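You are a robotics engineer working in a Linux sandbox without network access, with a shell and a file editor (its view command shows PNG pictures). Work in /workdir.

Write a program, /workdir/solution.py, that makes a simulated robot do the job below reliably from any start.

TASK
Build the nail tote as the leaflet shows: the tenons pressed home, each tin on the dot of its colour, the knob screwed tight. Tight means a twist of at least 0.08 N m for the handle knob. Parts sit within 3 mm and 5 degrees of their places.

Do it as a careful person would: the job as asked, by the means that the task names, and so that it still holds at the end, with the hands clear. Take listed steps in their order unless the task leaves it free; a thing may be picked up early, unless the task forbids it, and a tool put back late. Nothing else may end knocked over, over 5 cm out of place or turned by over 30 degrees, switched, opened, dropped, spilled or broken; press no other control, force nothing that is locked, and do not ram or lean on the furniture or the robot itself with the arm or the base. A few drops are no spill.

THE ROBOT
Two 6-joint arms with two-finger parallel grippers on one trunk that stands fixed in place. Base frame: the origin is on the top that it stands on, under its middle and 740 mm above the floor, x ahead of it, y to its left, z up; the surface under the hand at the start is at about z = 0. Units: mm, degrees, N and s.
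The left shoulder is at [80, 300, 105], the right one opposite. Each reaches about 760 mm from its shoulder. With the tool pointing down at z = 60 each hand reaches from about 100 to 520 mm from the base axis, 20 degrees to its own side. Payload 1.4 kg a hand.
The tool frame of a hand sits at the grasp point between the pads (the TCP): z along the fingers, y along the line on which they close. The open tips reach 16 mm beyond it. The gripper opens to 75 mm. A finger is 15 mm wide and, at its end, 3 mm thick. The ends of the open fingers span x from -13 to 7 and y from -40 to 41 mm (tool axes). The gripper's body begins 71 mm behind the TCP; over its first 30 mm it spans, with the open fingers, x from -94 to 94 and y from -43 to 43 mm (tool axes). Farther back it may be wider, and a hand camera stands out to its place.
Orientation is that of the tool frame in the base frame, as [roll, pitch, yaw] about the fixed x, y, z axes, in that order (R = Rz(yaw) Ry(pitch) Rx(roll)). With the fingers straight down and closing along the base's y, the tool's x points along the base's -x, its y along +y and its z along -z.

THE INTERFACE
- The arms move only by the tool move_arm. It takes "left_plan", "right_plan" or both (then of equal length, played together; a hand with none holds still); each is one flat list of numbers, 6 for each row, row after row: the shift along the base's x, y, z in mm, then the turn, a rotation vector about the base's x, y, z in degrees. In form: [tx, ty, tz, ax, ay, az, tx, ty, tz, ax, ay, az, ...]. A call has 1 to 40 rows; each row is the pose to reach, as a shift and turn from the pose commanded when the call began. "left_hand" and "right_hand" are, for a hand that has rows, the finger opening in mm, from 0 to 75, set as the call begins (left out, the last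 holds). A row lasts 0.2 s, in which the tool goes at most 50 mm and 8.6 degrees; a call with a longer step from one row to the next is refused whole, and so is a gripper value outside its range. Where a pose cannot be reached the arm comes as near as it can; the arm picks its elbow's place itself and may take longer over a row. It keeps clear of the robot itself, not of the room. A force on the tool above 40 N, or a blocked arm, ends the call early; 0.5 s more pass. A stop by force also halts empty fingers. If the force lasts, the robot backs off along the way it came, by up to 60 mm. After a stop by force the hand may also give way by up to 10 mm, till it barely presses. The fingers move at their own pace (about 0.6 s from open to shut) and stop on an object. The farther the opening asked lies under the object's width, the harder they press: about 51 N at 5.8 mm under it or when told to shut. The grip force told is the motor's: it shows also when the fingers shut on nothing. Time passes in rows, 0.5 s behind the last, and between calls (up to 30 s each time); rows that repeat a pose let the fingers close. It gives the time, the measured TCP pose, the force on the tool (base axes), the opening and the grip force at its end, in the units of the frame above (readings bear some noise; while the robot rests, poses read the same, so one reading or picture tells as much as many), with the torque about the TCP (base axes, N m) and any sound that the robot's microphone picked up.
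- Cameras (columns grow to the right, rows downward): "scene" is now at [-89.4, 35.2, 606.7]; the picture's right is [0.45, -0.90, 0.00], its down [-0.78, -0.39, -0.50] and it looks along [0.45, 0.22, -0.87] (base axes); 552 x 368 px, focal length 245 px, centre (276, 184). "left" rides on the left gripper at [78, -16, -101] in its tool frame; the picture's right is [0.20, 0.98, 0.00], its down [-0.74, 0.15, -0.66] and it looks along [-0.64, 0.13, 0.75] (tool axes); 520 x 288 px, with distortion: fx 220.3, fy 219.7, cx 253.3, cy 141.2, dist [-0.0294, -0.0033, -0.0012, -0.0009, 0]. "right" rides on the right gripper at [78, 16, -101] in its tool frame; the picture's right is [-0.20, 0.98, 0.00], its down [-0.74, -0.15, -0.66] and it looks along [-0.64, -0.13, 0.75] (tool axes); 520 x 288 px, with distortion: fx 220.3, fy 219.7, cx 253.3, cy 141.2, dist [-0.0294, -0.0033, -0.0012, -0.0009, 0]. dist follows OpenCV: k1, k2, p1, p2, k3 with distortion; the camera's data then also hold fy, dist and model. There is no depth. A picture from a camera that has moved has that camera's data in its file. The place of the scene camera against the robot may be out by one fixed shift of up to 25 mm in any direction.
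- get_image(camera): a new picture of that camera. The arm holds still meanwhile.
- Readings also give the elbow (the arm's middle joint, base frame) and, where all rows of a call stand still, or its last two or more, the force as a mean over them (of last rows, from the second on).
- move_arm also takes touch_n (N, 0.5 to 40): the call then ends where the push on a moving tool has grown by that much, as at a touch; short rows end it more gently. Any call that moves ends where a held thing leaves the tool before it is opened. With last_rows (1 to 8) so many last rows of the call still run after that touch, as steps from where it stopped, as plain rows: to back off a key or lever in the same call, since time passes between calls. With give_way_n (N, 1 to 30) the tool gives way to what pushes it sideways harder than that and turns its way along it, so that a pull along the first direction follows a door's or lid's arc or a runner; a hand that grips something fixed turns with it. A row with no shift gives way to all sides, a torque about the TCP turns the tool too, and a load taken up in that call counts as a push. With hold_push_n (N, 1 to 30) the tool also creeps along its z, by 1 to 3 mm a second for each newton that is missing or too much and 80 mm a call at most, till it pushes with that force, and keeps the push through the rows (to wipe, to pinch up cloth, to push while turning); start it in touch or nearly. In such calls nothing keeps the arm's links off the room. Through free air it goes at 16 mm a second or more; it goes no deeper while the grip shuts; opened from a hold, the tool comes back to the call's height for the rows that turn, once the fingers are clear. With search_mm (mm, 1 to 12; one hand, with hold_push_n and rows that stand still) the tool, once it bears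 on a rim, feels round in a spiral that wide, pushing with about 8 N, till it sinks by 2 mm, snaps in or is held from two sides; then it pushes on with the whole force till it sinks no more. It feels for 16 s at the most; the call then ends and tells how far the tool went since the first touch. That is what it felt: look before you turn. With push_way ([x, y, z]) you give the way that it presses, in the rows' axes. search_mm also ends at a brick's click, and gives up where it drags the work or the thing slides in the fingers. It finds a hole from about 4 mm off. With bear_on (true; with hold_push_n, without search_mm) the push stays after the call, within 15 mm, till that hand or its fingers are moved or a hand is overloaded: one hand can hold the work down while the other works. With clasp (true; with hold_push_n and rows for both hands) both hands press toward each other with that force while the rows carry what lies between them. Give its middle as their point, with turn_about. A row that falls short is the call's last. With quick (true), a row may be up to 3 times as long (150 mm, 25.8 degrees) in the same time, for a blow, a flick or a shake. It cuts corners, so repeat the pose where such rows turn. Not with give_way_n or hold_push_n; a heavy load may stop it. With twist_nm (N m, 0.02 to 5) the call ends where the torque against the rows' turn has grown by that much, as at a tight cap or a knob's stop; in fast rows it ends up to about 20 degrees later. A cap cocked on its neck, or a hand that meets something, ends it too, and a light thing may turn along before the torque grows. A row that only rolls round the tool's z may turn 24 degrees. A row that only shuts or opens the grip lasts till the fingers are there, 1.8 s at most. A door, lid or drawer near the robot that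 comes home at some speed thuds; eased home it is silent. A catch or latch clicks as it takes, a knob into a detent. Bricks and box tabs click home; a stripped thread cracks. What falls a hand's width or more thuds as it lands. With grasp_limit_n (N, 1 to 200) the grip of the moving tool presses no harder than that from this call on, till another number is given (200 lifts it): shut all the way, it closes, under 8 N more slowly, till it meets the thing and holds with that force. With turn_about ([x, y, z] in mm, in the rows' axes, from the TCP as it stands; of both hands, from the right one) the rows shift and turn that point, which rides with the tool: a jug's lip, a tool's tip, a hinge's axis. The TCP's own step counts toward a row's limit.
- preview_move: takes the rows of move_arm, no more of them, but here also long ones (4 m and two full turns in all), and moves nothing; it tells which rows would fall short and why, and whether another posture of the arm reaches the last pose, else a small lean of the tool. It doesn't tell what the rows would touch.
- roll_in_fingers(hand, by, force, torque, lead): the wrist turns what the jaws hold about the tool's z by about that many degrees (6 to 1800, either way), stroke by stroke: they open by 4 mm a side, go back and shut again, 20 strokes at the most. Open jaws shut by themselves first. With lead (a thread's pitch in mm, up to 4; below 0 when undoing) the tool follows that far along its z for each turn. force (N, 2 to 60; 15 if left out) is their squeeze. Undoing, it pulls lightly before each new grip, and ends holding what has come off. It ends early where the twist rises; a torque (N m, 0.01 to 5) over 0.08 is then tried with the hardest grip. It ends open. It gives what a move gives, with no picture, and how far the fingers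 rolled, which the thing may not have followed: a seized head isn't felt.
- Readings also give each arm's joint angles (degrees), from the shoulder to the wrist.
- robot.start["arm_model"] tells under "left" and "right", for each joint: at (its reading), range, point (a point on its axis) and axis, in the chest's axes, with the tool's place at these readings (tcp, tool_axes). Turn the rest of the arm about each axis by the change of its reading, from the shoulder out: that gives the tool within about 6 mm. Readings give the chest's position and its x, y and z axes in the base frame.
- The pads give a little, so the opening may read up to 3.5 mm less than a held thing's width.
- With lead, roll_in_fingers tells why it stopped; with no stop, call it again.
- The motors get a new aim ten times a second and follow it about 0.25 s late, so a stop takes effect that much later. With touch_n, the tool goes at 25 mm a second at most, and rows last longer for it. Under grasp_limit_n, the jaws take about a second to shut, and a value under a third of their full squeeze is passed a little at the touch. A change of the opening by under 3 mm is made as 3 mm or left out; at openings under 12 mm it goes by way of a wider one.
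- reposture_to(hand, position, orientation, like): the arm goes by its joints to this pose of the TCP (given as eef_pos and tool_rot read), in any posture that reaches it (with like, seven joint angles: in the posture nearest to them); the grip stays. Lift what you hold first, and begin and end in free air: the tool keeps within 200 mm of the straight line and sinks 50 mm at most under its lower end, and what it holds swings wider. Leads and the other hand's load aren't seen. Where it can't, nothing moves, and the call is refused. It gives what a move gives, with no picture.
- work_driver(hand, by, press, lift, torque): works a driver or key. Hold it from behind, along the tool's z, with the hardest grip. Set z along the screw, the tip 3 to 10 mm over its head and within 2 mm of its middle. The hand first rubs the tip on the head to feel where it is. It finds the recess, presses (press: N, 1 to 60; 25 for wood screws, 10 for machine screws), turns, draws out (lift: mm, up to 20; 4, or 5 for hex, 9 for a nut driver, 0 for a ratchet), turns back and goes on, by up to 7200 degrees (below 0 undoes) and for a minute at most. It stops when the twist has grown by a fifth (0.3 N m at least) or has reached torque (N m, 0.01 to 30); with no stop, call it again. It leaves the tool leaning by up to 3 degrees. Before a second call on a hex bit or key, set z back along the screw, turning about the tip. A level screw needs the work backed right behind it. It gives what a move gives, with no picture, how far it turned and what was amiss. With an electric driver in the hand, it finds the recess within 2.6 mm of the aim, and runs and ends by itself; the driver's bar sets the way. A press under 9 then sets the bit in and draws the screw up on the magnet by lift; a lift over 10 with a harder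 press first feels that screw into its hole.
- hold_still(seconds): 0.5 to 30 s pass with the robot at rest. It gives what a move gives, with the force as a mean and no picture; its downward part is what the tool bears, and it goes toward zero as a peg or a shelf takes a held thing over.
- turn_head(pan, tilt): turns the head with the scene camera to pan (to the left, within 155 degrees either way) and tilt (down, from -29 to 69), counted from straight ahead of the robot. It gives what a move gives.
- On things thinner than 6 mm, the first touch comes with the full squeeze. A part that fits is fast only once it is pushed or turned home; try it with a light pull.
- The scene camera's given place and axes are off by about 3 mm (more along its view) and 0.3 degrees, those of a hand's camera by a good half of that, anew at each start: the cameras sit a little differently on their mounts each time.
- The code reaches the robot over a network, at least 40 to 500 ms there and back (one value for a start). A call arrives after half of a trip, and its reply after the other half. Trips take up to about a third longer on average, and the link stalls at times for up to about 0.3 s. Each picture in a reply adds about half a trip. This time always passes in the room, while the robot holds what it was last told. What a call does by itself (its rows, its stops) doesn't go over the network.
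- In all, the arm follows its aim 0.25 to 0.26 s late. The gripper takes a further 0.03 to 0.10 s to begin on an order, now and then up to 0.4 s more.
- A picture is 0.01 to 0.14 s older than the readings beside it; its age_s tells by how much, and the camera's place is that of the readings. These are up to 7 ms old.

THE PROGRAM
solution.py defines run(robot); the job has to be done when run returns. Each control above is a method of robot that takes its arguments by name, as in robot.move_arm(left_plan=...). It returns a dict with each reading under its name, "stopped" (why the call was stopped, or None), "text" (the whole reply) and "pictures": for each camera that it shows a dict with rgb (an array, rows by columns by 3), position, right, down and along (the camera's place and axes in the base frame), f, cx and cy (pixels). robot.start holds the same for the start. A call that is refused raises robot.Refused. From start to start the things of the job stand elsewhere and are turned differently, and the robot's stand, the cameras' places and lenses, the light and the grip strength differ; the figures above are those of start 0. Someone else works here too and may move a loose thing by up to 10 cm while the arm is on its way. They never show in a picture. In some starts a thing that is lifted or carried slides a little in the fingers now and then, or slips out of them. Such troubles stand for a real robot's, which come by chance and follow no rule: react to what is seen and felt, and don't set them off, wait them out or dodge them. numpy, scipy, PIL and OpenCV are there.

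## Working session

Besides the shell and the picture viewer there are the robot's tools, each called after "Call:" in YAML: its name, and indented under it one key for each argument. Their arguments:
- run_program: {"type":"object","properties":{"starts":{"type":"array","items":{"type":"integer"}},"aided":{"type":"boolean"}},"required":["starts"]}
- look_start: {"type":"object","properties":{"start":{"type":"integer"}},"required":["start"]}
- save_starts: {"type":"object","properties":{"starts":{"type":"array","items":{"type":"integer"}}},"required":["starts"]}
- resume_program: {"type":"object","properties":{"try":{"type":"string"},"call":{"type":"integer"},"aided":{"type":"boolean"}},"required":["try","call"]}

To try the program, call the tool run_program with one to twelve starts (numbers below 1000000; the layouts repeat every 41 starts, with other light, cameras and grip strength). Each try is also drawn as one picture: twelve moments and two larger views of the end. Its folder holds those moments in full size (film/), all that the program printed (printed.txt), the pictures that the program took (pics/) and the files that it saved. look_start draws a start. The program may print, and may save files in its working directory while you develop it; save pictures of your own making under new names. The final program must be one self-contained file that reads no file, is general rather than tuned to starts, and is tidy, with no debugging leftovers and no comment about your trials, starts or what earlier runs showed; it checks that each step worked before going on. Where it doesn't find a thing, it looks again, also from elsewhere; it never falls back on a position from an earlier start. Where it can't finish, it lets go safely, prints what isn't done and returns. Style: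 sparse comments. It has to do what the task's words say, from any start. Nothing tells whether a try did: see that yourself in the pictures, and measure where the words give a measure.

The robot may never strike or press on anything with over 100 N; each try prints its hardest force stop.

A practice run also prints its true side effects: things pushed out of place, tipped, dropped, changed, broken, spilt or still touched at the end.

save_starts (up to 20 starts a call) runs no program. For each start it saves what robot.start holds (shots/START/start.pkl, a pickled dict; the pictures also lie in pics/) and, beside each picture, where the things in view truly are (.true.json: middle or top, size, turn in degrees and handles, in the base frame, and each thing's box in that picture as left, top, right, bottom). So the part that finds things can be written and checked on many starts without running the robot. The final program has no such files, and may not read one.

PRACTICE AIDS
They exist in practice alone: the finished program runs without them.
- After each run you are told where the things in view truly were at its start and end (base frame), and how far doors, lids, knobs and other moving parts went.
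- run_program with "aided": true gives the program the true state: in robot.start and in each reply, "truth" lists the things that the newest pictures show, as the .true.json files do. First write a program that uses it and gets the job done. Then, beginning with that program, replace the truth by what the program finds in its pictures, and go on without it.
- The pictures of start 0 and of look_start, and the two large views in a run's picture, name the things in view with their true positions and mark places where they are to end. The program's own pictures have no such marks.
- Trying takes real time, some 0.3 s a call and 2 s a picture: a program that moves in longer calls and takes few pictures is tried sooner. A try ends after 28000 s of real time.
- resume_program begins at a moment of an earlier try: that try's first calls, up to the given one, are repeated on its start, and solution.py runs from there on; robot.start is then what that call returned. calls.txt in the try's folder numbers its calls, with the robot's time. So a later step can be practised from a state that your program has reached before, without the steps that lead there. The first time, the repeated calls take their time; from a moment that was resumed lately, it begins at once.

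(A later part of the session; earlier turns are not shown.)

```bash
cd /workdir/dev; cat src/a_*.py src/b_*.py src/c_*.py
```

```text
"""Builds the nail tote: floor, cross dividers, ends, long divider, sides, tins, rod, knob.

Lengths are in mm, angles in degrees, poses are 4 x 4 matrices in the base frame.
"""
import contextlib
import itertools
import re

import cv2
import numpy as np


# ---------------------------------------------------------------- geometry

UP = np.array([0.0, 0.0, 1.0])


def rotv(v):
    return cv2.Rodrigues(np.radians(np.asarray(v, float)))[0]


def vrot(R):
    v = np.array([R[2, 1] - R[1, 2], R[0, 2] - R[2, 0], R[1, 0] - R[0, 1]]) / 2
    s, c = np.linalg.norm(v), (np.trace(R) - 1) / 2
    if s < 1e-6:
        return np.degrees(v if c > 0 else cv2.Rodrigues(R)[0].ravel())
    return np.degrees(v * np.arctan2(s, c) / s)


def about(axis, angle):
    a, i, j = np.radians(angle), (axis + 1) % 3, (axis + 2) % 3
    R = np.zeros(np.shape(a) + (3, 3))
    R[..., axis, axis] = 1
    R[..., i, i] = R[..., j, j] = np.cos(a)
    R[..., j, i] = np.sin(a)
    R[..., i, j] = -R[..., j, i]
    return R


def Rx(a):
    return about(0, a)


def Ry(a):
    return about(1, a)


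def Rz(a):
    return about(2, a)


def pose(R=np.eye(3), p=(0, 0, 0)):
    T = np.zeros(R.shape[:-2] + (4, 4))
    T[..., :3, :3], T[..., :3, 3], T[..., 3, 3] = R, p, 1
    return T


def shift(x, y, z):
    return pose(p=(x, y, z))


def back_turn(R):
    return np.swapaxes(R, -1, -2)


def inv(T):
    R = back_turn(T[..., :3, :3])
    return pose(R, -(R @ T[..., :3, 3:])[..., 0])


def nudge(v):
    return pose(rotv(v[3:]), v[:3])


def offset(T):
    return np.r_[T[:3, 3], vrot(T[:3, :3])]


def apply(T, P):
    return np.asarray(P, float) @ T[:3, :3].T + T[:3, 3]


def norm(v):
    return np.linalg.norm(v, axis=-1)


def unit(v):
    return v / np.maximum(norm(v), 1e-9)[..., None]


def wrap(a, period=360):
    return (a + period / 2) % period - period / 2


def heading(v):
    return np.degrees(np.arctan2(v[..., 1], v[..., 0]))


def blend(A, B, t):
    turn = rotv(t * vrot(B[:3, :3] @ A[:3, :3].T))
    return pose(turn @ A[:3, :3], A[:3, 3] + t * (B[:3, 3] - A[:3, 3]))


def down(yaw=0.0, tilt=0.0):
    """Fingers down, the camera looking toward yaw; tilt swings the fingers that way."""
    return Rz(yaw) @ Ry(-tilt) @ np.diag([-1.0, 1.0, -1.0])


# ---------------------------------------------------------------- arm kinematics

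SIGN, OTHER = {"left": 1, "right": -1}, {"left": "right", "right": "left"}
UPPER_ARM, FOREARM, FOREARM_BEND, WRIST = 264.0, 252.2, 13.78, 74.0
HAND = np.array([44.0, 0.0, 165.7])
LIMITS = np.array([[-148, 173], [-88, 118], [24, 175], [-88, 88], [2, 178], [-118, 118]], float)


def arm_base(side):
    return np.array([60.0, 300.0 * SIGN[side], 105.0])


def links(side, q):
    """The tool's pose, and the places of shoulder, elbow and both wrist joints."""
    s, q = SIGN[side], np.moveaxis(q, -1, 0)
    A = Rz(-s * q[0])
    shoulder = arm_base(side) + A[..., 0] * 20
    elbow = shoulder + (A @ Ry(q[1]))[..., 2] * UPPER_ARM
    wrist = elbow + (A @ Ry(q[1] + q[2] - FOREARM_BEND))[..., 2] * FOREARM
    B = A @ Ry(q[1] + q[2] + q[3])
    knuckle = wrist + B[..., 2] * WRIST
    R = B @ Rx(-s * (q[4] - 90)) @ Rz(-s * q[5])
    return pose(R, knuckle + R @ HAND), (shoulder, elbow, wrist, knuckle)


def fk(side, q):
    return links(side, q)[0]


def ik(side, T):
    """Joint angles for a tool pose; the elbow comes out straight where the pose is too far."""
    s, R = SIGN[side], T[..., :3, :3]
    w = T[..., :3, 3] - R @ HAND - arm_base(side)
    swing = heading(w)
    R = Rz(-swing) @ R
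    pitch = (heading(R[..., ::-2, 2]) + 60) % 360 - 60
    bend = np.degrees(np.arcsin(np.clip(-R[..., 1, 2], -1, 1)))
    u = np.stack([w[..., 2], norm(w[..., :2]) - 20], -1) - Ry(pitch)[..., ::-2, 2] * WRIST
    e = np.arccos(np.clip((norm(u) ** 2 - UPPER_ARM ** 2 - FOREARM ** 2) / (2 * UPPER_ARM * FOREARM), -1, 1))
    q1 = heading(u) - np.degrees(np.arctan2(FOREARM * np.sin(e), UPPER_ARM + FOREARM * np.cos(e)))
    q2 = np.degrees(e) + FOREARM_BEND
    roll = heading((Rx(-bend) @ Ry(-pitch) @ R)[..., 0])
    return np.stack([-s * swing, q1, q2, pitch - q1 - q2, 90 - s * bend, -s * roll], -1)


def slack(q):
    """Degrees left to the nearest joint limit; a straight elbow and a wrist over the arm's base count as limits too."""
    pitches = np.radians(np.cumsum(q[..., 1:4], -1) - [0, FOREARM_BEND, 0])
    outreach = 20 + np.sin(pitches) @ [UPPER_ARM, FOREARM, WRIST]
    spare = np.minimum((q - LIMITS[:, 0]) * [1, 1, 0.4, 1, 1, 1], LIMITS[:, 1] - q).min(-1)
    return np.minimum(spare, (outreach - 90) / 5)


def jacobian(side, q):
    """Shift (mm) and turn (degrees) of the TCP, in base axes, for each degree of each joint."""
    T, (shoulder, elbow, wrist, knuckle) = links(side, q)
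    s = SIGN[side]
    B = Rz(-s * q[0]) @ Ry(q[1] + q[2] + q[3])
    axes = np.array([[0, 0, -s], B[:, 1], B[:, 1], B[:, 1], -s * B[:, 0], -s * T[:3, 2]])
    points = np.array([arm_base(side), shoulder, elbow, wrist, knuckle, knuckle])
    return np.vstack([np.radians(np.cross(axes, T[:3, 3] - points)).T, axes.T])


def burden(side, q):
    """The torque (N m) that the arm's own weight puts on each joint."""
    T, (shoulder, elbow, wrist, knuckle) = links(side, q)
    B = Rz(-SIGN[side] * q[0]) @ Ry(q[1] + q[2] + q[3])
    at = np.array([(shoulder + elbow) / 2, (elbow + wrist) / 2, (wrist + knuckle) / 2, knuckle + 60 * T[:3, 2]])
    weight = np.array([13.0, 10.0, 4.4, 10.0])
    joints = zip((shoulder, elbow, wrist, knuckle), (B[:, 1],) * 3 + (-SIGN[side] * B[:, 0],))
    torque = [weight[k:] @ (at[k:] - p) @ [a[1], -a[0], 0] / 1000 for k, (p, a) in enumerate(joints)]
    return np.r_[0, torque, 0]


def sag(side, q):
    return burden(side, q) * [0, 0.04, 0.05, 0.14, 0.12, 0]


# ---------------------------------------------------------------- the parts

class Solid:
    """A body made from a flat outline, in its own frame, with points along its edges.

    An edge of kind 0 shows only as a silhouette, 1 is a crease, 2 a flat mark. The faces that meet there have
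    the normals n1, n2 and reach as far as w1, w2.
    """

    def __init__(self, frame, box, loops, edges):
        self.frame, self.back, self.box = frame, inv(frame), np.array(box, float)
        self.corner = np.min(loops[0], 0) - 20
        mask = np.zeros(np.ceil((np.max(loops[0], 0) + 20 - self.corner) * 2).astype(int)[::-1], np.uint8)
        for k, loop in enumerate(loops):
            cv2.fillPoly(mask, [np.round((loop - self.corner) * 32).astype(np.int32)], int(k == 0), shift=4)
        self.field = (cv2.distanceTransform(1 - mask, cv2.DIST_L2, 5) - cv2.distanceTransform(mask, cv2.DIST_L2, 5)) / 2
        rows = []
        for a, b, *faces, kind in edges:
            length = norm(b - a)
            n = max(1, round(length / 2.5))
            rows += [np.r_[a + (b - a) * (k + 0.5) / n, unit(b - a), np.ravel(faces), kind, length / n] for k in range(n)]
        rows = np.array(rows)
        self.points, self.kind, self.step = apply(frame, rows[:, :3]), rows[:, 18], rows[:, 19]
        self.way, self.n1, self.n2, self.w1, self.w2 = (rows[:, k:k + 3] @ frame[:3, :3].T for k in range(3, 18, 3))
        self.corners = apply(frame, list(itertools.product(*self.box.T)))
        ticks = (np.linspace(a, b, int((b - a) / 18) + 2) for a, b in self.box.T)
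        grid = apply(frame, list(itertools.product(*ticks)))
        self.bulk = np.r_[grid[self.distance(grid) < 1], self.points[::len(self.points) // 43 + 1]]

    def flat_distance(self, P):
        cell = (P - self.corner) * 2
        inside = np.clip(cell, 0, np.array(self.field.shape[::-1]) - 1)
        index = np.round(inside).astype(int)
        return self.field[index[..., 1], index[..., 0]] + 0.4 * norm(cell - inside)

    def hides(self, eye, P):
        """Which of the points the body hides from the eye."""
        ray, out = unit(P - eye), np.zeros(len(P), bool)
        way = ray @ self.frame[:3, :3]
        t = (self.box[:, None] - apply(self.back, eye)) / np.where(abs(way) < 1e-9, 1e-9, way)
        t0, t1 = np.maximum(t.min(0).max(1), 0), np.minimum(t.max(0).min(1), norm(P - eye) - 1)
        i = np.flatnonzero(t0 < t1)
        if len(i):
            t = t0[i, None] + (t1 - t0)[i, None] * np.linspace(0.03, 0.97, 14)
            out[i] = (self.distance(eye + ray[i, None] * t[..., None]) < -1).any(1)
        return out


class Prism(Solid):
    """An outline drawn out along z."""

    def __init__(self, outline, low, high, frame=np.eye(4), holes=(), marks=()):
        loops, edges = [np.array(outline, float), *(hole[::-1] for hole in holes)], []
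        for loop in loops:
            for a, b, c in self.runs(loop):
                n1, n2 = np.cross(unit(b - a), UP), np.cross(unit(c - b), UP)
                edges += [(a + z * UP, b + z * UP, n1, s * UP, s * (low - high) * UP, -15 * n1, 1)
                          for z, s in ((low, -1), (high, 1))]
                edges.append((b + low * UP, b + high * UP, n1, n2, a - b, c - b, n1 @ n2 < 0.8))
        edges += [(a + high * UP, b + high * UP, UP, UP, UP, UP, 2) for loop in marks for a, b, _ in self.runs(loop)]
        super().__init__(frame, [[*loops[0].min(0), low], [*loops[0].max(0), high]], loops, edges)

    @staticmethod
    def runs(loop):
        loop = np.c_[loop, np.zeros(len(loop))]
        return zip(loop, np.roll(loop, -1, 0), np.roll(loop, -2, 0))

    def distance(self, P):
        P = apply(self.back, P)
        flat, tall = self.flat_distance(P[..., :2]), np.maximum(self.box[0, 2] - P[..., 2], P[..., 2] - self.box[1, 2])
        return np.where((flat > 0) & (tall > 0), np.hypot(flat, tall), np.maximum(flat, tall))


class Lathe(Solid):
    """A profile of (radius, z) turned about z; where it runs straight through a point, that ring is a mark."""

    def __init__(self, profile, frame=np.eye(4)):
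        profile, edges = np.array(profile, float), []
        line = np.insert(profile, 1, 0, 1)
        before, after = Rz(-4.5), Rz(4.5)
        for a, b, c in zip(line, line[1:], line[2:]):
            n1, n2 = np.cross([0, 1, 0], unit(b - a)), np.cross([0, 1, 0], unit(c - b))
            kind = 2 if n1 @ n2 > 0.999 else n1 @ n2 < 0.6
            facet = [(before @ b, after @ b, n1, n2, a - b, c - b, kind)]
            facet += [(after @ b, after @ c, n2, after @ after @ n2, UP, UP, 0)] * int(c[0] > 0)
            edges += [(*(np.array(edge[:6]) @ R), edge[6]) for edge in facet for R in Rz(np.arange(0, 360, 9))]
        (radius, high), low = profile.max(0), profile[:, 1].min()
        super().__init__(frame, [[-radius, -radius, low], [radius, radius, high]],
                         [np.r_[profile, profile[::-1] * [-1, 1]]], edges)

    def distance(self, P):
        P = apply(self.back, P)
        return self.flat_distance(np.stack([norm(P[..., :2]), P[..., 2]], -1))


def circle(r, x=0.0, y=0.0, n=40):
    a = np.arange(n) * 2 * np.pi / n
    return np.c_[x + r * np.cos(a), y + r * np.sin(a)]


def rectangle(w, h, x=0.0, y=0.0):
    return np.array([[-w, -h], [w, -h], [w, h], [-w, h]]) / 2 + [x, y]


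def block(length, width, low, high):
    return Prism(rectangle(length, width), low, high)


def panel(half, thickness, holes=()):
    """An upright board, x along it and z up, from the right half of its outline."""
    outline = list(half) + [(-x, z) for x, z in half[::-1]]
    return Prism(outline, -thickness / 2, thickness / 2, pose(Rx(90)), holes)


def notch(x, width, mouth, way=1):
    a, b = x - way * width / 2, x + way * width / 2
    return [(a, mouth), (a, 20), (b, 20), (b, mouth)]


# The tote's own frame lies in the middle of the floor's top face, with x toward the knob.
FLOOR_TOP, CROSS_X, END_X, SIDE_Y, ROD_Z = 14.0, 31.0, 96.0, 58.0, 130.0
TIN_RADIUS, TIN_HEIGHT = 20.0, 58.0
DOTS = {"white": (-62.5, 29), "black": (0, 29), "orange": (62.5, 29),
        "red": (-62.5, -29), "yellow": (0, -29), "blue": (62.5, -29)}
SLOTS = [rectangle(width, 60, s * x) for x, width in ((CROSS_X, 8), (END_X, 12)) for s in (-1, 1)]
FOOT = [(30, -12), (30, 0), (72, 0), (72, 40)] + notch(SIDE_Y, 8.8, 40, -1)
SHAPES = {
    "floor": Prism(rectangle(235.5, 149.5), -FLOOR_TOP, 0, marks=[circle(11, *at, n=24) for at in DOTS.values()] + SLOTS),
    "cross": panel(FOOT + [(4.3, 40), (4.3, 20)], 8),
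    "end": panel(FOOT + [(46, 40), (23, 120), (20, 144), (9, 154)], 12, [circle(8.5, 0, ROD_Z, 24)]),
    "long": panel(notch(CROSS_X, 8.8, 0) + [(89, 0), (89, 40)], 8),
    "side": panel(notch(CROSS_X, 8.8, 0) + notch(END_X, 12.8, 0) + [(115, 0), (115, 40)], 8),
    "rod": Lathe([(0, -113), (13, -113), (13, -103), (8, -103), (8, 102), (7, 103), (3.6, 103), (3.6, 111), (0, 113)],
                 pose(Ry(90))),
    "tin": Lathe([(0, 0), *((TIN_RADIUS, z) for z in (0, 10, 34.5, TIN_HEIGHT)), (0, TIN_HEIGHT)]),
    "knob": Lathe([(0, 0), (14, 0), (14, 12), (13.2, 15), (11.4, 17.6), (8.4, 19.9), (4.5, 21.4), (0, 22)]),
}

WEIGHT = {"floor": 3.0, "end": 1.5, "tin": 1.5, "cross": 0.5, "long": 0.5, "side": 0.6}

# The racks and the leaflet stand together, in a frame at the middle of the long divider's rack.
RACKED = {"long": pose(Rz(-90), [0, 0, 4]), "side 1": pose(Rz(-90), [40, 0, 4]), "side 2": pose(Rz(-90), [80, 0, 4]),
          "cross 1": shift(-125, 207, 16), "cross 2": shift(-125, 249, 16), "end 1": shift(-125, 291, 16),
          "end 2": shift(-125, 333, 16), "rod": pose(Rz(-90), [24, 250, 22])}
FIXTURES = [("rails", block(122, 160, 0, 20), shift(40, 0, 0)), ("rails", block(100, 170, 0, 20), shift(-125, 270, 0)),
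            ("cradle", panel([(55, 3), (55, 22), (65, 22), (65, 0)], 28), pose(Rz(90), [24, 255, 0])),
            ("other kit", block(40, 230, 0, 30), shift(10, -450, 0)),
            ("other kit", block(260, 300, 0, 50), shift(-10, -660, 0))]
FIXTURES += [("board", block(40, width, 0, 320), pose(Ry(22), [134, y, -8]))
             for y, width in ((15, 430), (-565, 440), (600, 440))]
# ---------------------------------------------------------------- pictures

class View:
    """One picture, with its lens and the camera's pose as it was read."""

    def __init__(self, camera, picture):
        self.camera, self.rgb = camera, np.ascontiguousarray(picture["rgb"])
        self.height, self.width = self.rgb.shape[:2]
        u, _, v = np.linalg.svd(np.array([picture[k] for k in ("right", "down", "along")], float).T)
        self.read = pose(u @ v, picture["position"])
        self.focal = np.array([picture["f"], picture.get("fy", picture["f"])], float)
        self.centre = np.array([picture["cx"], picture["cy"]]) - 0.5
        self.lens = np.array(picture.get("dist", np.zeros(5)), float)
        self.image = self.rgb.astype(np.float32)
        self.image *= np.clip(150 / max(np.percentile(self.image.max(2), 60), 1), 0.8, 2.5)
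        self.free = np.zeros((self.height, self.width), np.uint8)
        self.free[3:-3, 3:-3] = 1
        self.slopes = {}

    def pixel(self, P):
        xy = P[..., :2] / np.maximum(P[..., 2:], 1.0)
        x, y = xy[..., 0], xy[..., 1]
        k1, k2, p1, p2 = self.lens[:4]
        r = np.minimum(x * x + y * y, 2.6)
        gain = 1 + r * (k1 + r * k2)
        bent = [x * gain + 2 * p1 * x * y + p2 * (r + 2 * x * x), y * gain + 2 * p2 * x * y + p1 * (r + 2 * y * y)]
        return np.stack(bent, -1) * self.focal + self.centre

    def ray(self, uv):
        uv = np.asarray(uv, float)
        P = np.concatenate([(uv - self.centre) / self.focal, np.ones(uv.shape[:-1] + (1,))], -1)
        for _ in range(5):
            P[..., :2] += (uv - self.pixel(P)) / self.focal
        return P

    @staticmethod
    def sample(image, uv):
        grid = uv.reshape(len(uv), -1, 2).astype(np.float32)
        out = cv2.remap(image, grid[..., 0], grid[..., 1], cv2.INTER_LINEAR, borderMode=cv2.BORDER_CONSTANT)
        return out.reshape(uv.shape[:-1] + image.shape[2:])

    def mask(self, P):
        """Leaves out what lies behind the hull of these points, given in the camera's axes."""
        if P[:, 2].max() > 15:
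            uv = self.pixel(np.maximum(P, [-np.inf, -np.inf, 15]))
            hull = cv2.convexHull(np.round(np.clip(uv, -3000, 3000)).astype(np.int32))
            cv2.fillConvexPoly(self.free, hull, 0)
            cv2.polylines(self.free, [hull], True, 0, 7)

    def edges(self, uv, normal, reach):
        """Places and strengths of the colour steps along each normal."""
        s = np.arange(-reach - 1, reach + 1.01, 0.5)
        line = uv[:, None] + normal[:, None] * s[:, None]
        across = normal[:, None, ::-1] * [-1, 1]
        profile = sum(self.sample(self.image, line + k * across) for k in (-1, 0, 1)) / 3
        step = norm(profile[:, 2:] - profile[:, :-2])
        a, b, c = step[:, :-2], step[:, 1:-1], step[:, 2:]
        peak = (b > a) & (b >= c) & (b > 7)
        place = s[2:-2] + peak * 0.25 * (a - c) / np.minimum(a - 2 * b + c, -1e-6)
        return place, peak * np.minimum(b / 35, 1)

    def edginess(self, uv, normal, blur):
        """From 0 to 1: how plainly an edge with this normal runs near each pixel."""
        if blur not in self.slopes:
            smooth = cv2.GaussianBlur(self.image, (0, 0), 0.7)
            gx, gy = (cv2.Sobel(smooth, cv2.CV_32F, k, 1 - k) / 8 for k in (1, 0))
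            xx, xy, yy = (gx * gx).sum(2), (gx * gy).sum(2), (gy * gy).sum(2)
            field = np.dstack([xx - yy, 2 * xy]) / (xx + yy + 150)[..., None] * self.free[..., None]
            self.slopes[blur] = cv2.GaussianBlur(field, (0, 0), blur)
        f = self.sample(self.slopes[blur], uv)
        nx, ny = normal[..., 0], normal[..., 1]
        return f[..., 0] * (nx * nx - ny * ny) + f[..., 1] * 2 * nx * ny


def gripper_hulls(opening):
    """Corner points of both fingers and of the gripper's body, in the tool frame."""
    finger = np.array([[6, 0, 16], [-7, 0, 16], [6, 3, 16], [-7, 3, 16], [7, 0, -66], [7, 26, -66], [7, 21, -44],
                       [-45, 0, -30], [-60, 0, -66], [-60, 20, -66]]) + [0, opening / 2, 0]
    body = [[x, y, z] for x in (-94, 8) for y in (-50, 50) for z in (-62, -85)]
    return [finger, finger * [1, -1, 1], np.array(body, float)]


class FingerOutline:
    """The silhouette of a hand's fingers in its own camera, at the tool's pose T."""

    LINES = [([6.3, 3.1, 13], [6.2, 6.15, -4], 7), ([6.45, 9.05, -16], [6.5, 18.2, -38], 10),
             ([-9.6, -0.25, 10], [-36.5, 1.3, -20], 14), ([5.5, 0.5, 16.1], [5.5, 2.5, 16.1], 2)]

    def __init__(self, opening, T):
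        rows = []
        for (a, b, n), s in itertools.product(self.LINES, (1, -1)):
            a, b = ((np.array(p) + [0, opening / 2, 0]) * [1, s, 1] for p in (a, b))
            rows += [np.r_[a + (b - a) * t, a + (b - a) * (t + 0.01)] for t in (np.arange(n) + 1) / (n + 1)]
        rows = np.array(rows)
        self.points, self.ahead, self.weight = apply(T, rows[:, :3]), apply(T, rows[:, 3:]), np.ones(len(rows))


class Outline:
    """The edge points of a shape that a camera can see, in the camera's axes."""

    def __init__(self, view, shape, T, blockers):
        look = inv(T)[:3, 3] - shape.points
        front1, front2 = (look * shape.n1).sum(1) > 0, (look * shape.n2).sum(1) > 0
        i = np.flatnonzero((front1 != front2) | (front1 & front2 & (shape.kind > 0)))
        P = apply(T, shape.points[i])
        ahead = P + shape.way[i] @ T[:3, :3].T * 0.2
        uv = view.pixel(P)
        along = view.pixel(ahead) - uv
        normal = unit(along)[:, ::-1] * [-1, 1]
        spans = [abs(((view.pixel(P + w[i] @ T[:3, :3].T) - uv) * normal).sum(1)) for w in (shape.w1, shape.w2)]
        crease = front1[i] & front2[i] & (shape.kind[i] == 1)
        weight = np.minimum(norm(along) * 5 * shape.step[i] / 3, 1) * np.where(crease, 0.6, 1)
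        keep = (P[:, 2] > 25) & ~(crease & (np.minimum(*spans) < 2.5)) & (weight > 0.05)
        rows = np.c_[P, ahead, weight][keep & (uv > 0).all(1) & (uv < [view.width, view.height]).all(1)]
        if len(rows):
            rows = rows[view.sample(view.free, view.pixel(rows[:, :3])) > 0]
        for solid, frame in blockers:
            if len(rows):
                back = inv(frame)
                rows = rows[~solid.hides(back[:3, 3], apply(back, rows[:, :3]))]
        self.points, self.ahead, self.weight = rows[:, :3], rows[:, 3:6], rows[:, 6]
```

```bash
cd /workdir/dev; cat src/d_*.py src/e_*.py
```

```text
# ---------------------------------------------------------------- what is known

class World:
    """A Kalman filter over the poses of all things and the errors of arms and cameras.

    Each node has six unknowns. A thing's pose is kept in the frame of its parent: the table (None),
    the floor of the tote, or the hand that holds it.
    """

    PLAY = np.array([0.2, 0.05, 0.0, 0.04, 0.13, 0.15])
    WOBBLE = np.array([0.15, 0.12, 0.12, 0.15, 0.2, 0.2])

    def __init__(self):
        self.index, self.P = {}, np.zeros((0, 0))
        self.value, self.parent, self.kind = {}, {}, {}
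        self.joints, self.opening, self.mount = {}, {}, {}
        self.shunned = {side: [] for side in SIGN}
        self.put("head", np.eye(4), [11, 11, 11, 0, 0, 0])
        self.put("scene", np.eye(4), [2, 2, 4, 0.35, 0.35, 0.35])
        for side in SIGN:
            self.put(side + " base", np.eye(4), [14, 8, 3, 0.9, 0.9, 0.5])
            self.put(side + " camera", np.eye(4), [1.3, 1.3, 2.3, 0.15, 0.15, 0.15])
            self.put(side + " zero", np.zeros(6), [0.8, 0.8, 1.2, 2.8, 1.8, 1.8])
            self.put(side + " wobble", np.zeros(6), self.WOBBLE)

    def put(self, name, value, sigma, parent=None, kind=None):
        if name not in self.index:
            self.index[name] = slice(len(self.P), len(self.P) + 6)
            self.P = np.pad(self.P, (0, 6))
        i = self.index[name]
        self.P[i], self.P[:, i] = 0, 0
        self.value[name], self.parent[name] = value, parent
        self.doubt(name, sigma)
        if kind:
            self.kind[name] = kind

    def doubt(self, name, sigma):
        i = self.index[name]
        self.P[i, i] += np.diag(np.square(sigma)) + 1e-6 * np.eye(6)

    def doubt_in_hand(self, name, sigma):
        """Adds doubt along and about the axes of the tool that holds the thing."""
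        i, T = self.index[name], self.value[name]
        A = np.array([offset(inv(T) @ nudge(0.01 * e) @ T) / 0.01 for e in np.eye(6)]).T * sigma
        self.P[i, i] += A @ A.T

    def hang(self, name, parent, sigma, T=None):
        T = self.where(name) if T is None else T
        self.put(name, inv(self.where(parent)) @ T, sigma, parent)

    def solids(self):
        things = [(name, SHAPES[kind], self.where(name)) for name, kind in self.kind.items()]
        return things + [(name, solid, self.where("racks") @ T) for name, solid, T in FIXTURES if "racks" in self.index]

    def load(self, side):
        return next((name for name in self.kind if self.parent[name] == side), None)

    def arm_moved(self, side, q, lag, opening):
        """New joint readings: the part of the error that belongs to one posture fades."""
        joints = q + sag(side, q) - self.PLAY * np.tanh(3 * lag)
        if side in self.joints:
            moved = abs(joints - self.joints[side])
            keep = np.exp(-np.minimum(moved, 0.5) / 2 - moved.max() / 25)
            i = self.index[side + " wobble"]
            self.P[i] *= keep[:, None]
            self.P[:, i] *= keep
            self.doubt(side + " wobble", self.WOBBLE * np.sqrt(1 - keep ** 2))
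            self.value[side + " wobble"] = self.value[side + " wobble"] * keep
        self.joints[side], self.opening[side] = joints, opening

    def base(self, side):
        at = shift(*arm_base(side))
        return at @ self.value[side + " base"] @ inv(at)

    def where(self, name):
        if name is None:
            return np.eye(4)
        if name in SIGN:
            return self.base(name) @ fk(name, self.joints[name] + self.value[name + " zero"]
                                        + self.value[name + " wobble"])
        return self.where(self.parent[name]) @ self.value[name]

    def eye(self, view):
        if view.camera == "scene":
            return self.value["head"] @ view.read @ self.value["scene"]
        return self.where(view.camera) @ self.mount[view.camera] @ self.value[view.camera + " camera"]

    def chain(self, name):
        if name in SIGN:
            return [name + " base", name + " zero", name + " wobble"]
        return [name] + self.chain(self.parent[name]) if name else []

    def correct(self, name, d):
        v = self.value[name]
        self.value[name] = v + d if v.ndim == 1 else v @ nudge(d)

    def slope(self, nodes, function):
        """How a pose, given by function, shifts and turns for each unknown."""
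        A, back = np.zeros((6, len(self.P))), inv(function())
        for name in set(nodes):
            kept = self.value[name]
            for k in range(6):
                self.correct(name, np.eye(6)[k] * 0.01)
                A[:, self.index[name].start + k] = offset(function() @ back) / 0.01
                self.value[name] = kept
        return A

    def spread(self, name, frame):
        """The standard errors of a thing's pose against another, along its own axes."""
        A = self.slope(self.chain(name) + self.chain(frame), lambda: inv(self.where(name)) @ self.where(frame))
        return np.sqrt(np.diag(A @ self.P @ A.T))

    def outlines(self, view, names):
        back = inv(self.eye(view))
        blockers = [(solid, back @ T) for _, solid, T in self.solids()]
        return {name: Outline(view, SHAPES[self.kind[name]], back @ self.where(name), blockers) for name in names}

    def observe(self, view, names, surprises=()):
        """Fits the edges of these things to the picture. Returns, for each, the share that matched.

        A surprise is a thing that may have moved more than the filter expects; it has to earn its place.
        """
        seen = {k: o for k, o in self.outlines(view, names).items() if o.weight.sum() > 6}
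        if not seen:
            return {}
        calm, fits = self.P, [EdgeFit(self, view, seen)]
        for name in surprises:
            moved = [k for k in seen if name in self.chain(k)]
            if moved:
                self.P = calm.copy()
                self.unsettle(name, 5.0)
                fits.append(EdgeFit(self, view, seen))
                fits[-1].score -= 5 + 0.04 * sum(seen[k].weight.sum() for k in moved)
        self.P = calm
        return self.accept(max(fits, key=lambda fit: fit.score), 0.3)

    def unsettle(self, name, size):
        """A held thing may slide between the pads, any other on the table."""
        if self.parent[name] in SIGN:
            self.doubt_in_hand(name, size * np.array([1, 0.03, 1, 0.08, 0.8, 0.08]))
        else:
            self.doubt(name, size * np.array([1, 1, 0, 0, 0, 0.5]))

    def observe_fingers(self, view):
        """Finds how a hand's camera sits on its mount. The view must not be masked yet."""
        side = view.camera
        fingers = FingerOutline(self.opening[side], inv(self.eye(view)) @ self.where(side))
        return self.accept(EdgeFit(self, view, {side: fingers}), 0.4)

    def accept(self, fit, least):
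        if fit.cover < least:
            return {}
        for name, i in self.index.items():
            self.correct(name, fit.root[i] @ fit.z)
        P = fit.P - fit.root @ (np.eye(len(fit.z)) - np.linalg.inv(fit.H)) @ fit.root.T
        self.P = (P + P.T) / 2
        return fit.shares


class EdgeFit:
    """Moves the outlines of some things onto the edges of one picture, as far as the filter allows."""

    def __init__(self, world, view, seen):
        self.view, self.P = view, world.P
        own = ["head", "scene"] if view.camera == "scene" else world.chain(view.camera) + [view.camera + " camera"]
        A = np.vstack([world.slope(own + world.chain(k), lambda k=k: inv(world.eye(view)) @ world.where(k))
                       for k in seen])
        variance, axes = np.linalg.eigh(A @ world.P @ A.T)
        use = variance > 1e-7
        self.root = world.P @ A.T @ axes[:, use] / np.sqrt(variance[use])
        self.moves = (A @ self.root).reshape(len(seen), 6, -1)
        self.owner = np.concatenate([np.full(len(o.weight), k) for k, o in enumerate(seen.values())])
        self.points, self.ahead, self.weight = (np.concatenate([getattr(o, field) for o in seen.values()])
                                                for field in ("points", "ahead", "weight"))
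        starts, reach = self.guesses()
        self.score, self.z, match, self.H = max((self.descend(z, reach) for z in starts), key=lambda r: r[0])
        self.cover = np.average(match, weights=self.weight)
        self.shares = {name: np.average(match[self.owner == k], weights=self.weight[self.owner == k])
                       for k, name in enumerate(seen)}

    def project(self, z):
        """Pixels, edge normals and the pixels' slopes against z."""
        P, Q = self.points.copy(), self.ahead.copy()
        for k, move in enumerate(self.moves):
            i, T = self.owner == k, nudge(move @ z)
            P[i], Q[i] = apply(T, P[i]), apply(T, Q[i])
        uv = self.view.pixel(P)
        normal = unit(self.view.pixel(Q) - uv)[:, ::-1] * [-1, 1]
        D = np.stack([self.view.pixel(P + 0.1 * e) - uv for e in np.eye(3)], -1) / 0.1
        D = np.concatenate([D, np.radians(np.cross(P[:, None], D))], -1)
        return uv, normal, D @ self.moves[self.owner]

    def guesses(self):
        """Starting points: a grid along the least certain directions, best matches first."""
        uv, normal, D = self.project(np.zeros(self.root.shape[1]))
        J = (D * normal[..., None]).sum(1)
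        variance, axes = np.linalg.eigh(J.T @ (J * self.weight[:, None]) / self.weight.sum())
        size = np.sqrt(np.maximum(variance[::-1], 0))
        wide = min(int((size > 1.2).sum()), 3)
        out = [np.zeros(len(size))]
        if wide:
            step = max(1.5, np.prod(6 * size[:wide] / 3500 ** (1 / wide)) ** (1 / wide))
            ticks = [np.arange(-np.ceil(3 * s / step), np.ceil(3 * s / step) + 1) * step / s for s in size[:wide]]
            grid = np.array(list(itertools.product(*ticks)))
            grid = grid[norm(grid) < 3.8]
            Z = grid @ axes[:, ::-1][:, :wide].T
            i = np.unique(np.searchsorted(np.cumsum(self.weight), np.linspace(0, self.weight.sum() - 0.01, 300)))
            rest = norm(size[wide:])
            blur = float(np.clip(round(max(step / 1.5, rest)), 1, 4))
            score = self.view.edginess(uv[i] + np.einsum("nak,gk->gna", D[i], Z), normal[i], blur).mean(1)
            score -= 0.002 * norm(grid) ** 2
            for _ in range(4):
                k = score.argmax()
                out.append(Z[k])
                score[norm((grid - grid[k]) * size[:wide]) < 2.2 * step] = -9
            return out, float(np.clip(2 * max(step, rest) + 1, 3, 10))
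        return out, float(np.clip(3 * norm(size), 2, 5))

    def descend(self, z, reach):
        for reach in [r for r in (reach, reach / 1.6, reach / 2.5) if r > 1.7] + [1.5, 1.2]:
            uv, normal, D = self.project(z)
            J = (D * normal[..., None]).sum(1)
            place, strength = self.view.edges(uv, normal, np.ceil(reach) + 1)
            strength *= self.view.sample(self.view.free, uv)[:, None]
            start, rows = z, np.arange(len(uv))
            for _ in range(3):
                miss = place - (J @ (z - start))[:, None]
                match = strength / (1 + (miss / (0.6 * reach)) ** 2) ** 2
                k = match.argmax(1)
                w = match[rows, k] * self.weight * 2.5 / max(1.0, reach / 1.5) ** 2
                H = J.T @ (J * w[:, None]) + np.eye(len(z))
                z = z + np.linalg.solve(H, J.T @ (w * miss[rows, k]) - z)
        return match[rows, k] @ self.weight - 0.4 * z @ z, z, match[rows, k], H


# ---------------------------------------------------------------- keeping clear

PARKED = {side: pose(down(55 * s, 25), [170, 470 * s, 235]) for side, s in SIGN.items()}
# Balls (x, z, radius) that fill the upper arm, the forearm and the wrist, from the far joint of each.
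LIMBS = ([(0, 0, 48), (0, -60, 40)],
         [(0, 0, 46), (-8, -40, 46), (-20, -85, 40), (-30, -130, 40), (-40, -175, 42), (-45, -215, 46)],
         [(-4, -45, 44), (0, -5, 34), (-40, -2, 34), (-70, -3, 36)])


def hand_balls(side, opening):
    """Balls (x, y, z, radius) that fill a hand, in its tool frame."""
    balls = []
    for z in (14.5, 9, 2, -6, -15, -26, -39, -53):
        r = np.interp(-z, [-16, 4, 16, 38, 60], [3, 6, 9, 18, 26]) / 2
        back = np.interp(-z, [-14, 20, 62], [-9, -37, -90])
        for x in np.linspace(back + r, 6.5 - r, 4):
            balls += [[x, s * (opening / 2 + r), z, r] for s in (-1, 1)]
    wide = max(43, opening / 2 + 14) - 8
    balls += [[x, y * wide, z, 8] for x in np.linspace(-86, 0, 5) for y in (-1, -0.5, 0, 0.5, 1) for z in (-71, -93)]
    balls += [[-44, 0, z, 31] for z in (-115, -145)]
    lens = np.array([80, -16 * SIGN[side], -104])
    balls += [[*((1 - t) * np.array([-15, 0, -116]) + t * lens - [0, 0, 6 * t]), 7] for t in np.linspace(0, 0.85, 7)]
    return np.array(balls + [[*lens, 20]], float)


class Room:
    """The free space around one arm and what it holds, with everything else as it stands now.

    Things named in without are left out; the other arm, if named there, counts as parked. It also stands at
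    the tool poses in later. With sight, the line from the camera to the fingertips has to stay free as well.
    """

    MAST = [[6, 0, 25, 54], [3, 0, 80, 42], [-10, 0, 140, 34], [-20, 0, 195, 32], [-35, 0, 250, 34], [-45, 0, 310, 38],
            [-55, 0, 370, 40], [-65, 0, 430, 40], [-80, 0, 500, 60], [-90, 0, 600, 90]]
    MOUNT = [[62, 300, 40, 58], [66, 296, 95, 58], [70, 300, 128, 52], [70, 215, 36, 30], [86, 232, 40, 22],
             [78, 350, 45, 38], [60, 144, 71, 3], [42, 98, 103, 3], [25, 49, 147, 3]]
    FAR, CRUISE = 40.0, 72.0

    def __init__(self, world, side, opening=None, without=(), loaded=True, later=(), sight=False, berth=22):
        self.side, self.base, self.shunned = side, world.base(side), world.shunned[side]
        self.hand = hand_balls(side, world.opening[side] if opening is None else opening)
        if sight:
            lens = world.mount[side][:3, 3]
            self.hand = np.r_[self.hand, [[*(lens + t * ([0, 0, 14] - lens)), 3] for t in np.linspace(0.2, 0.8, 9)]]
        load = world.load(side)
        if load and loaded:
            bulk = SHAPES[world.kind[load]].bulk
            self.hand = np.r_[self.hand, np.c_[apply(world.value[load], bulk), np.zeros(len(bulk))]]
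        self.solids = []
        for name, solid, T in world.solids():
            if name != load and name not in without:
                corners = apply(T, solid.corners)
                self.solids.append((solid, inv(T), corners.min(0) - self.FAR, corners.max(0) + self.FAR))
        other = OTHER[side]
        stands = [PARKED[other] if other in without else world.where(other), *later]
        self.robot = np.vstack([self.MAST, self.MOUNT, np.multiply(self.MOUNT, [1, -1, 1, 1]),
                                *(self.arm_balls(world, other, T) + [0, 0, 0, berth] for T in stands)])

    @classmethod
    def arm_balls(cls, world, side, T=None):
        hand = hand_balls(side, world.opening[side])
        q = ik(side, inv(world.base(side)) @ (world.where(side) if T is None else T))
        return np.column_stack(cls.balls(side, world.base(side), np.r_[hand[hand[:, 3] > 10], hand[::3]], q))

    @staticmethod
    def balls(side, base, hand, q):
        T, (shoulder, elbow, wrist, knuckle) = links(side, q)
        across = unit(np.cross(elbow - shoulder, wrist - elbow))
        limbs = []
        for (a, b), balls in zip(((shoulder, elbow), (elbow, wrist), (wrist, knuckle)), LIMBS):
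            along = unit(b - a)
            limbs += [b + x * np.cross(across, along) + z * along for x, z, _ in balls]
        points = np.concatenate([hand[:, :3] @ back_turn(T[..., :3, :3]) + T[..., None, :3, 3],
                                 np.stack(limbs, -2)], -2)
        return apply(base, points), np.r_[hand[:, 3], [r for balls in LIMBS for _, _, r in balls]]

    def gaps(self, q, fine=False):
        """For each set of true joint angles: the least gap to any thing, and to the table.

        With fine, gaps at the fingertips count for more, as these can be placed exactly.
        """
        points, radii = self.balls(self.side, self.base, self.hand, q)
        P, r = points.reshape(-1, 3), np.broadcast_to(radii, points.shape[:-1]).ravel()
        gap = np.full(len(P), self.FAR)
        x, y, z = np.ascontiguousarray(P.T)
        for solid, back, low, high in self.solids:
            i = np.flatnonzero(z - r < high[2])
            i = i[(x[i] + r[i] > low[0]) & (x[i] - r[i] < high[0])]
            i = i[(y[i] + r[i] > low[1]) & (y[i] - r[i] < high[1])]
            if len(i):
                gap[i] = np.minimum(gap[i], solid.distance(apply(back, P[i])) - r[i])
        gain = np.ones(len(radii))
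        if fine:
            gain[:len(self.hand)] = np.interp(self.hand[:, 2], [-55, -10, 10], [1, 3, 4])
        gap, height = gap.reshape(points.shape[:-1]) * gain, (points[..., 2] - radii) * gain
        return np.minimum(gap.min(-1), self.apart(points, radii)), height.min(-1)

    def apart(self, points, radii):
        """The least gap between these balls of the arm and the rest of the robot."""
        few = np.flatnonzero((np.arange(len(radii)) % 3 == 0) | (radii > 10))
        A, B = points[..., few, :], self.robot[:, :3]
        apart = np.sqrt(np.maximum((A * A).sum(-1)[..., None] + (B * B).sum(1) - 2 * A @ B.T, 0))
        return (apart - self.robot[:, 3] - radii[few, None]).min((-1, -2))

    def spare(self, P):
        """How far these points are from all things."""
        gaps = [solid.distance(apply(back, P)) for solid, back, _, _ in self.solids]
        return np.min(gaps + [norm(P - ball[:3]) - ball[3] for ball in self.robot], 0)

    def joints(self, T):
        return ik(self.side, inv(self.base) @ T)

    def slack(self, Q):
        """Degrees left to the joint limits and to postures that the robot has refused."""
        return np.min([slack(Q)] + [abs(Q - q).max(-1) - 5 for q in self.shunned], 0)

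    def ease(self, *stages):
        """How well the arm takes each run of tool poses: the least of its gaps in mm and its slack in like measure."""
        Q = self.joints(np.array(stages))
        ease = np.array(np.minimum(3 * self.slack(Q).min(0) - 3, self.FAR))
        for q in Q:
            if (ease > 0).any():
                gap, height = self.gaps(q[ease > 0], True)
                ease[ease > 0] = np.minimum(ease[ease > 0], np.minimum(gap, 2 * height))
        return ease

    def route(self, start, goal, margin=22.0):
        """A smooth path between two postures, bent away from whatever is near, and the gap it has to spare."""
        t = np.linspace(0, 1, 26)[:, None]
        t = t * t * (3 - 2 * t) * 0.4 + t * 0.6
        bends = np.c_[3 * t * (1 - t) ** 2, 3 * t * t * (1 - t)]
        straight, (end_gaps, end_heights) = start + (goal - start) * t, self.gaps(np.array([start, goal]))
        room = min(3.0, self.slack(start), self.slack(goal))

        def judge(pulls):
            Q = straight + bends @ pulls
            tools = fk(self.side, Q)[..., :3, 3]
            away = np.stack([norm(tools - tools[:, :1]), norm(tools - tools[:, -1:])], -1)
            gap, height = self.gaps(Q)
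            short = np.maximum(np.minimum((end_gaps + 0.2 * away).min(-1), margin) - gap,
                               (np.minimum((end_heights + 0.4 * away).min(-1), self.CRUISE) - height) / 2)
            short = np.maximum(short, 0) + 5 * np.maximum(room - self.slack(Q), 0)
            length = norm(np.diff(tools, axis=1)).sum(1) + 2 * norm(np.diff(Q, axis=1)).sum(1)
            return length + 12 * short.sum(1) + 60 * short.max(1), short.max(1), np.minimum(gap, height).min(1)

        random = np.random.default_rng(len(self.shunned))
        best = np.zeros((2, 6))
        cost, short, gap = (v[0] for v in judge(best[None]))
        for k in range(50):
            if short < 1 + k / 6:
                break
            size = np.array([22, 25, 22, 28, 18, 25]) * random.choice([0.15, 0.4, 1.0], (20, 1, 1))
            pulls = best * (k > 2) + size * (random.normal(size=(20, 2, 6)) + random.normal(size=(20, 1, 6)))
            results = judge(pulls)
            i = results[0].argmin()
            if results[0][i] < cost:
                best, (cost, short, gap) = pulls[i], (v[i] for v in results)
        return straight + bends @ best, gap - min(*end_gaps, *end_heights, 10)
```

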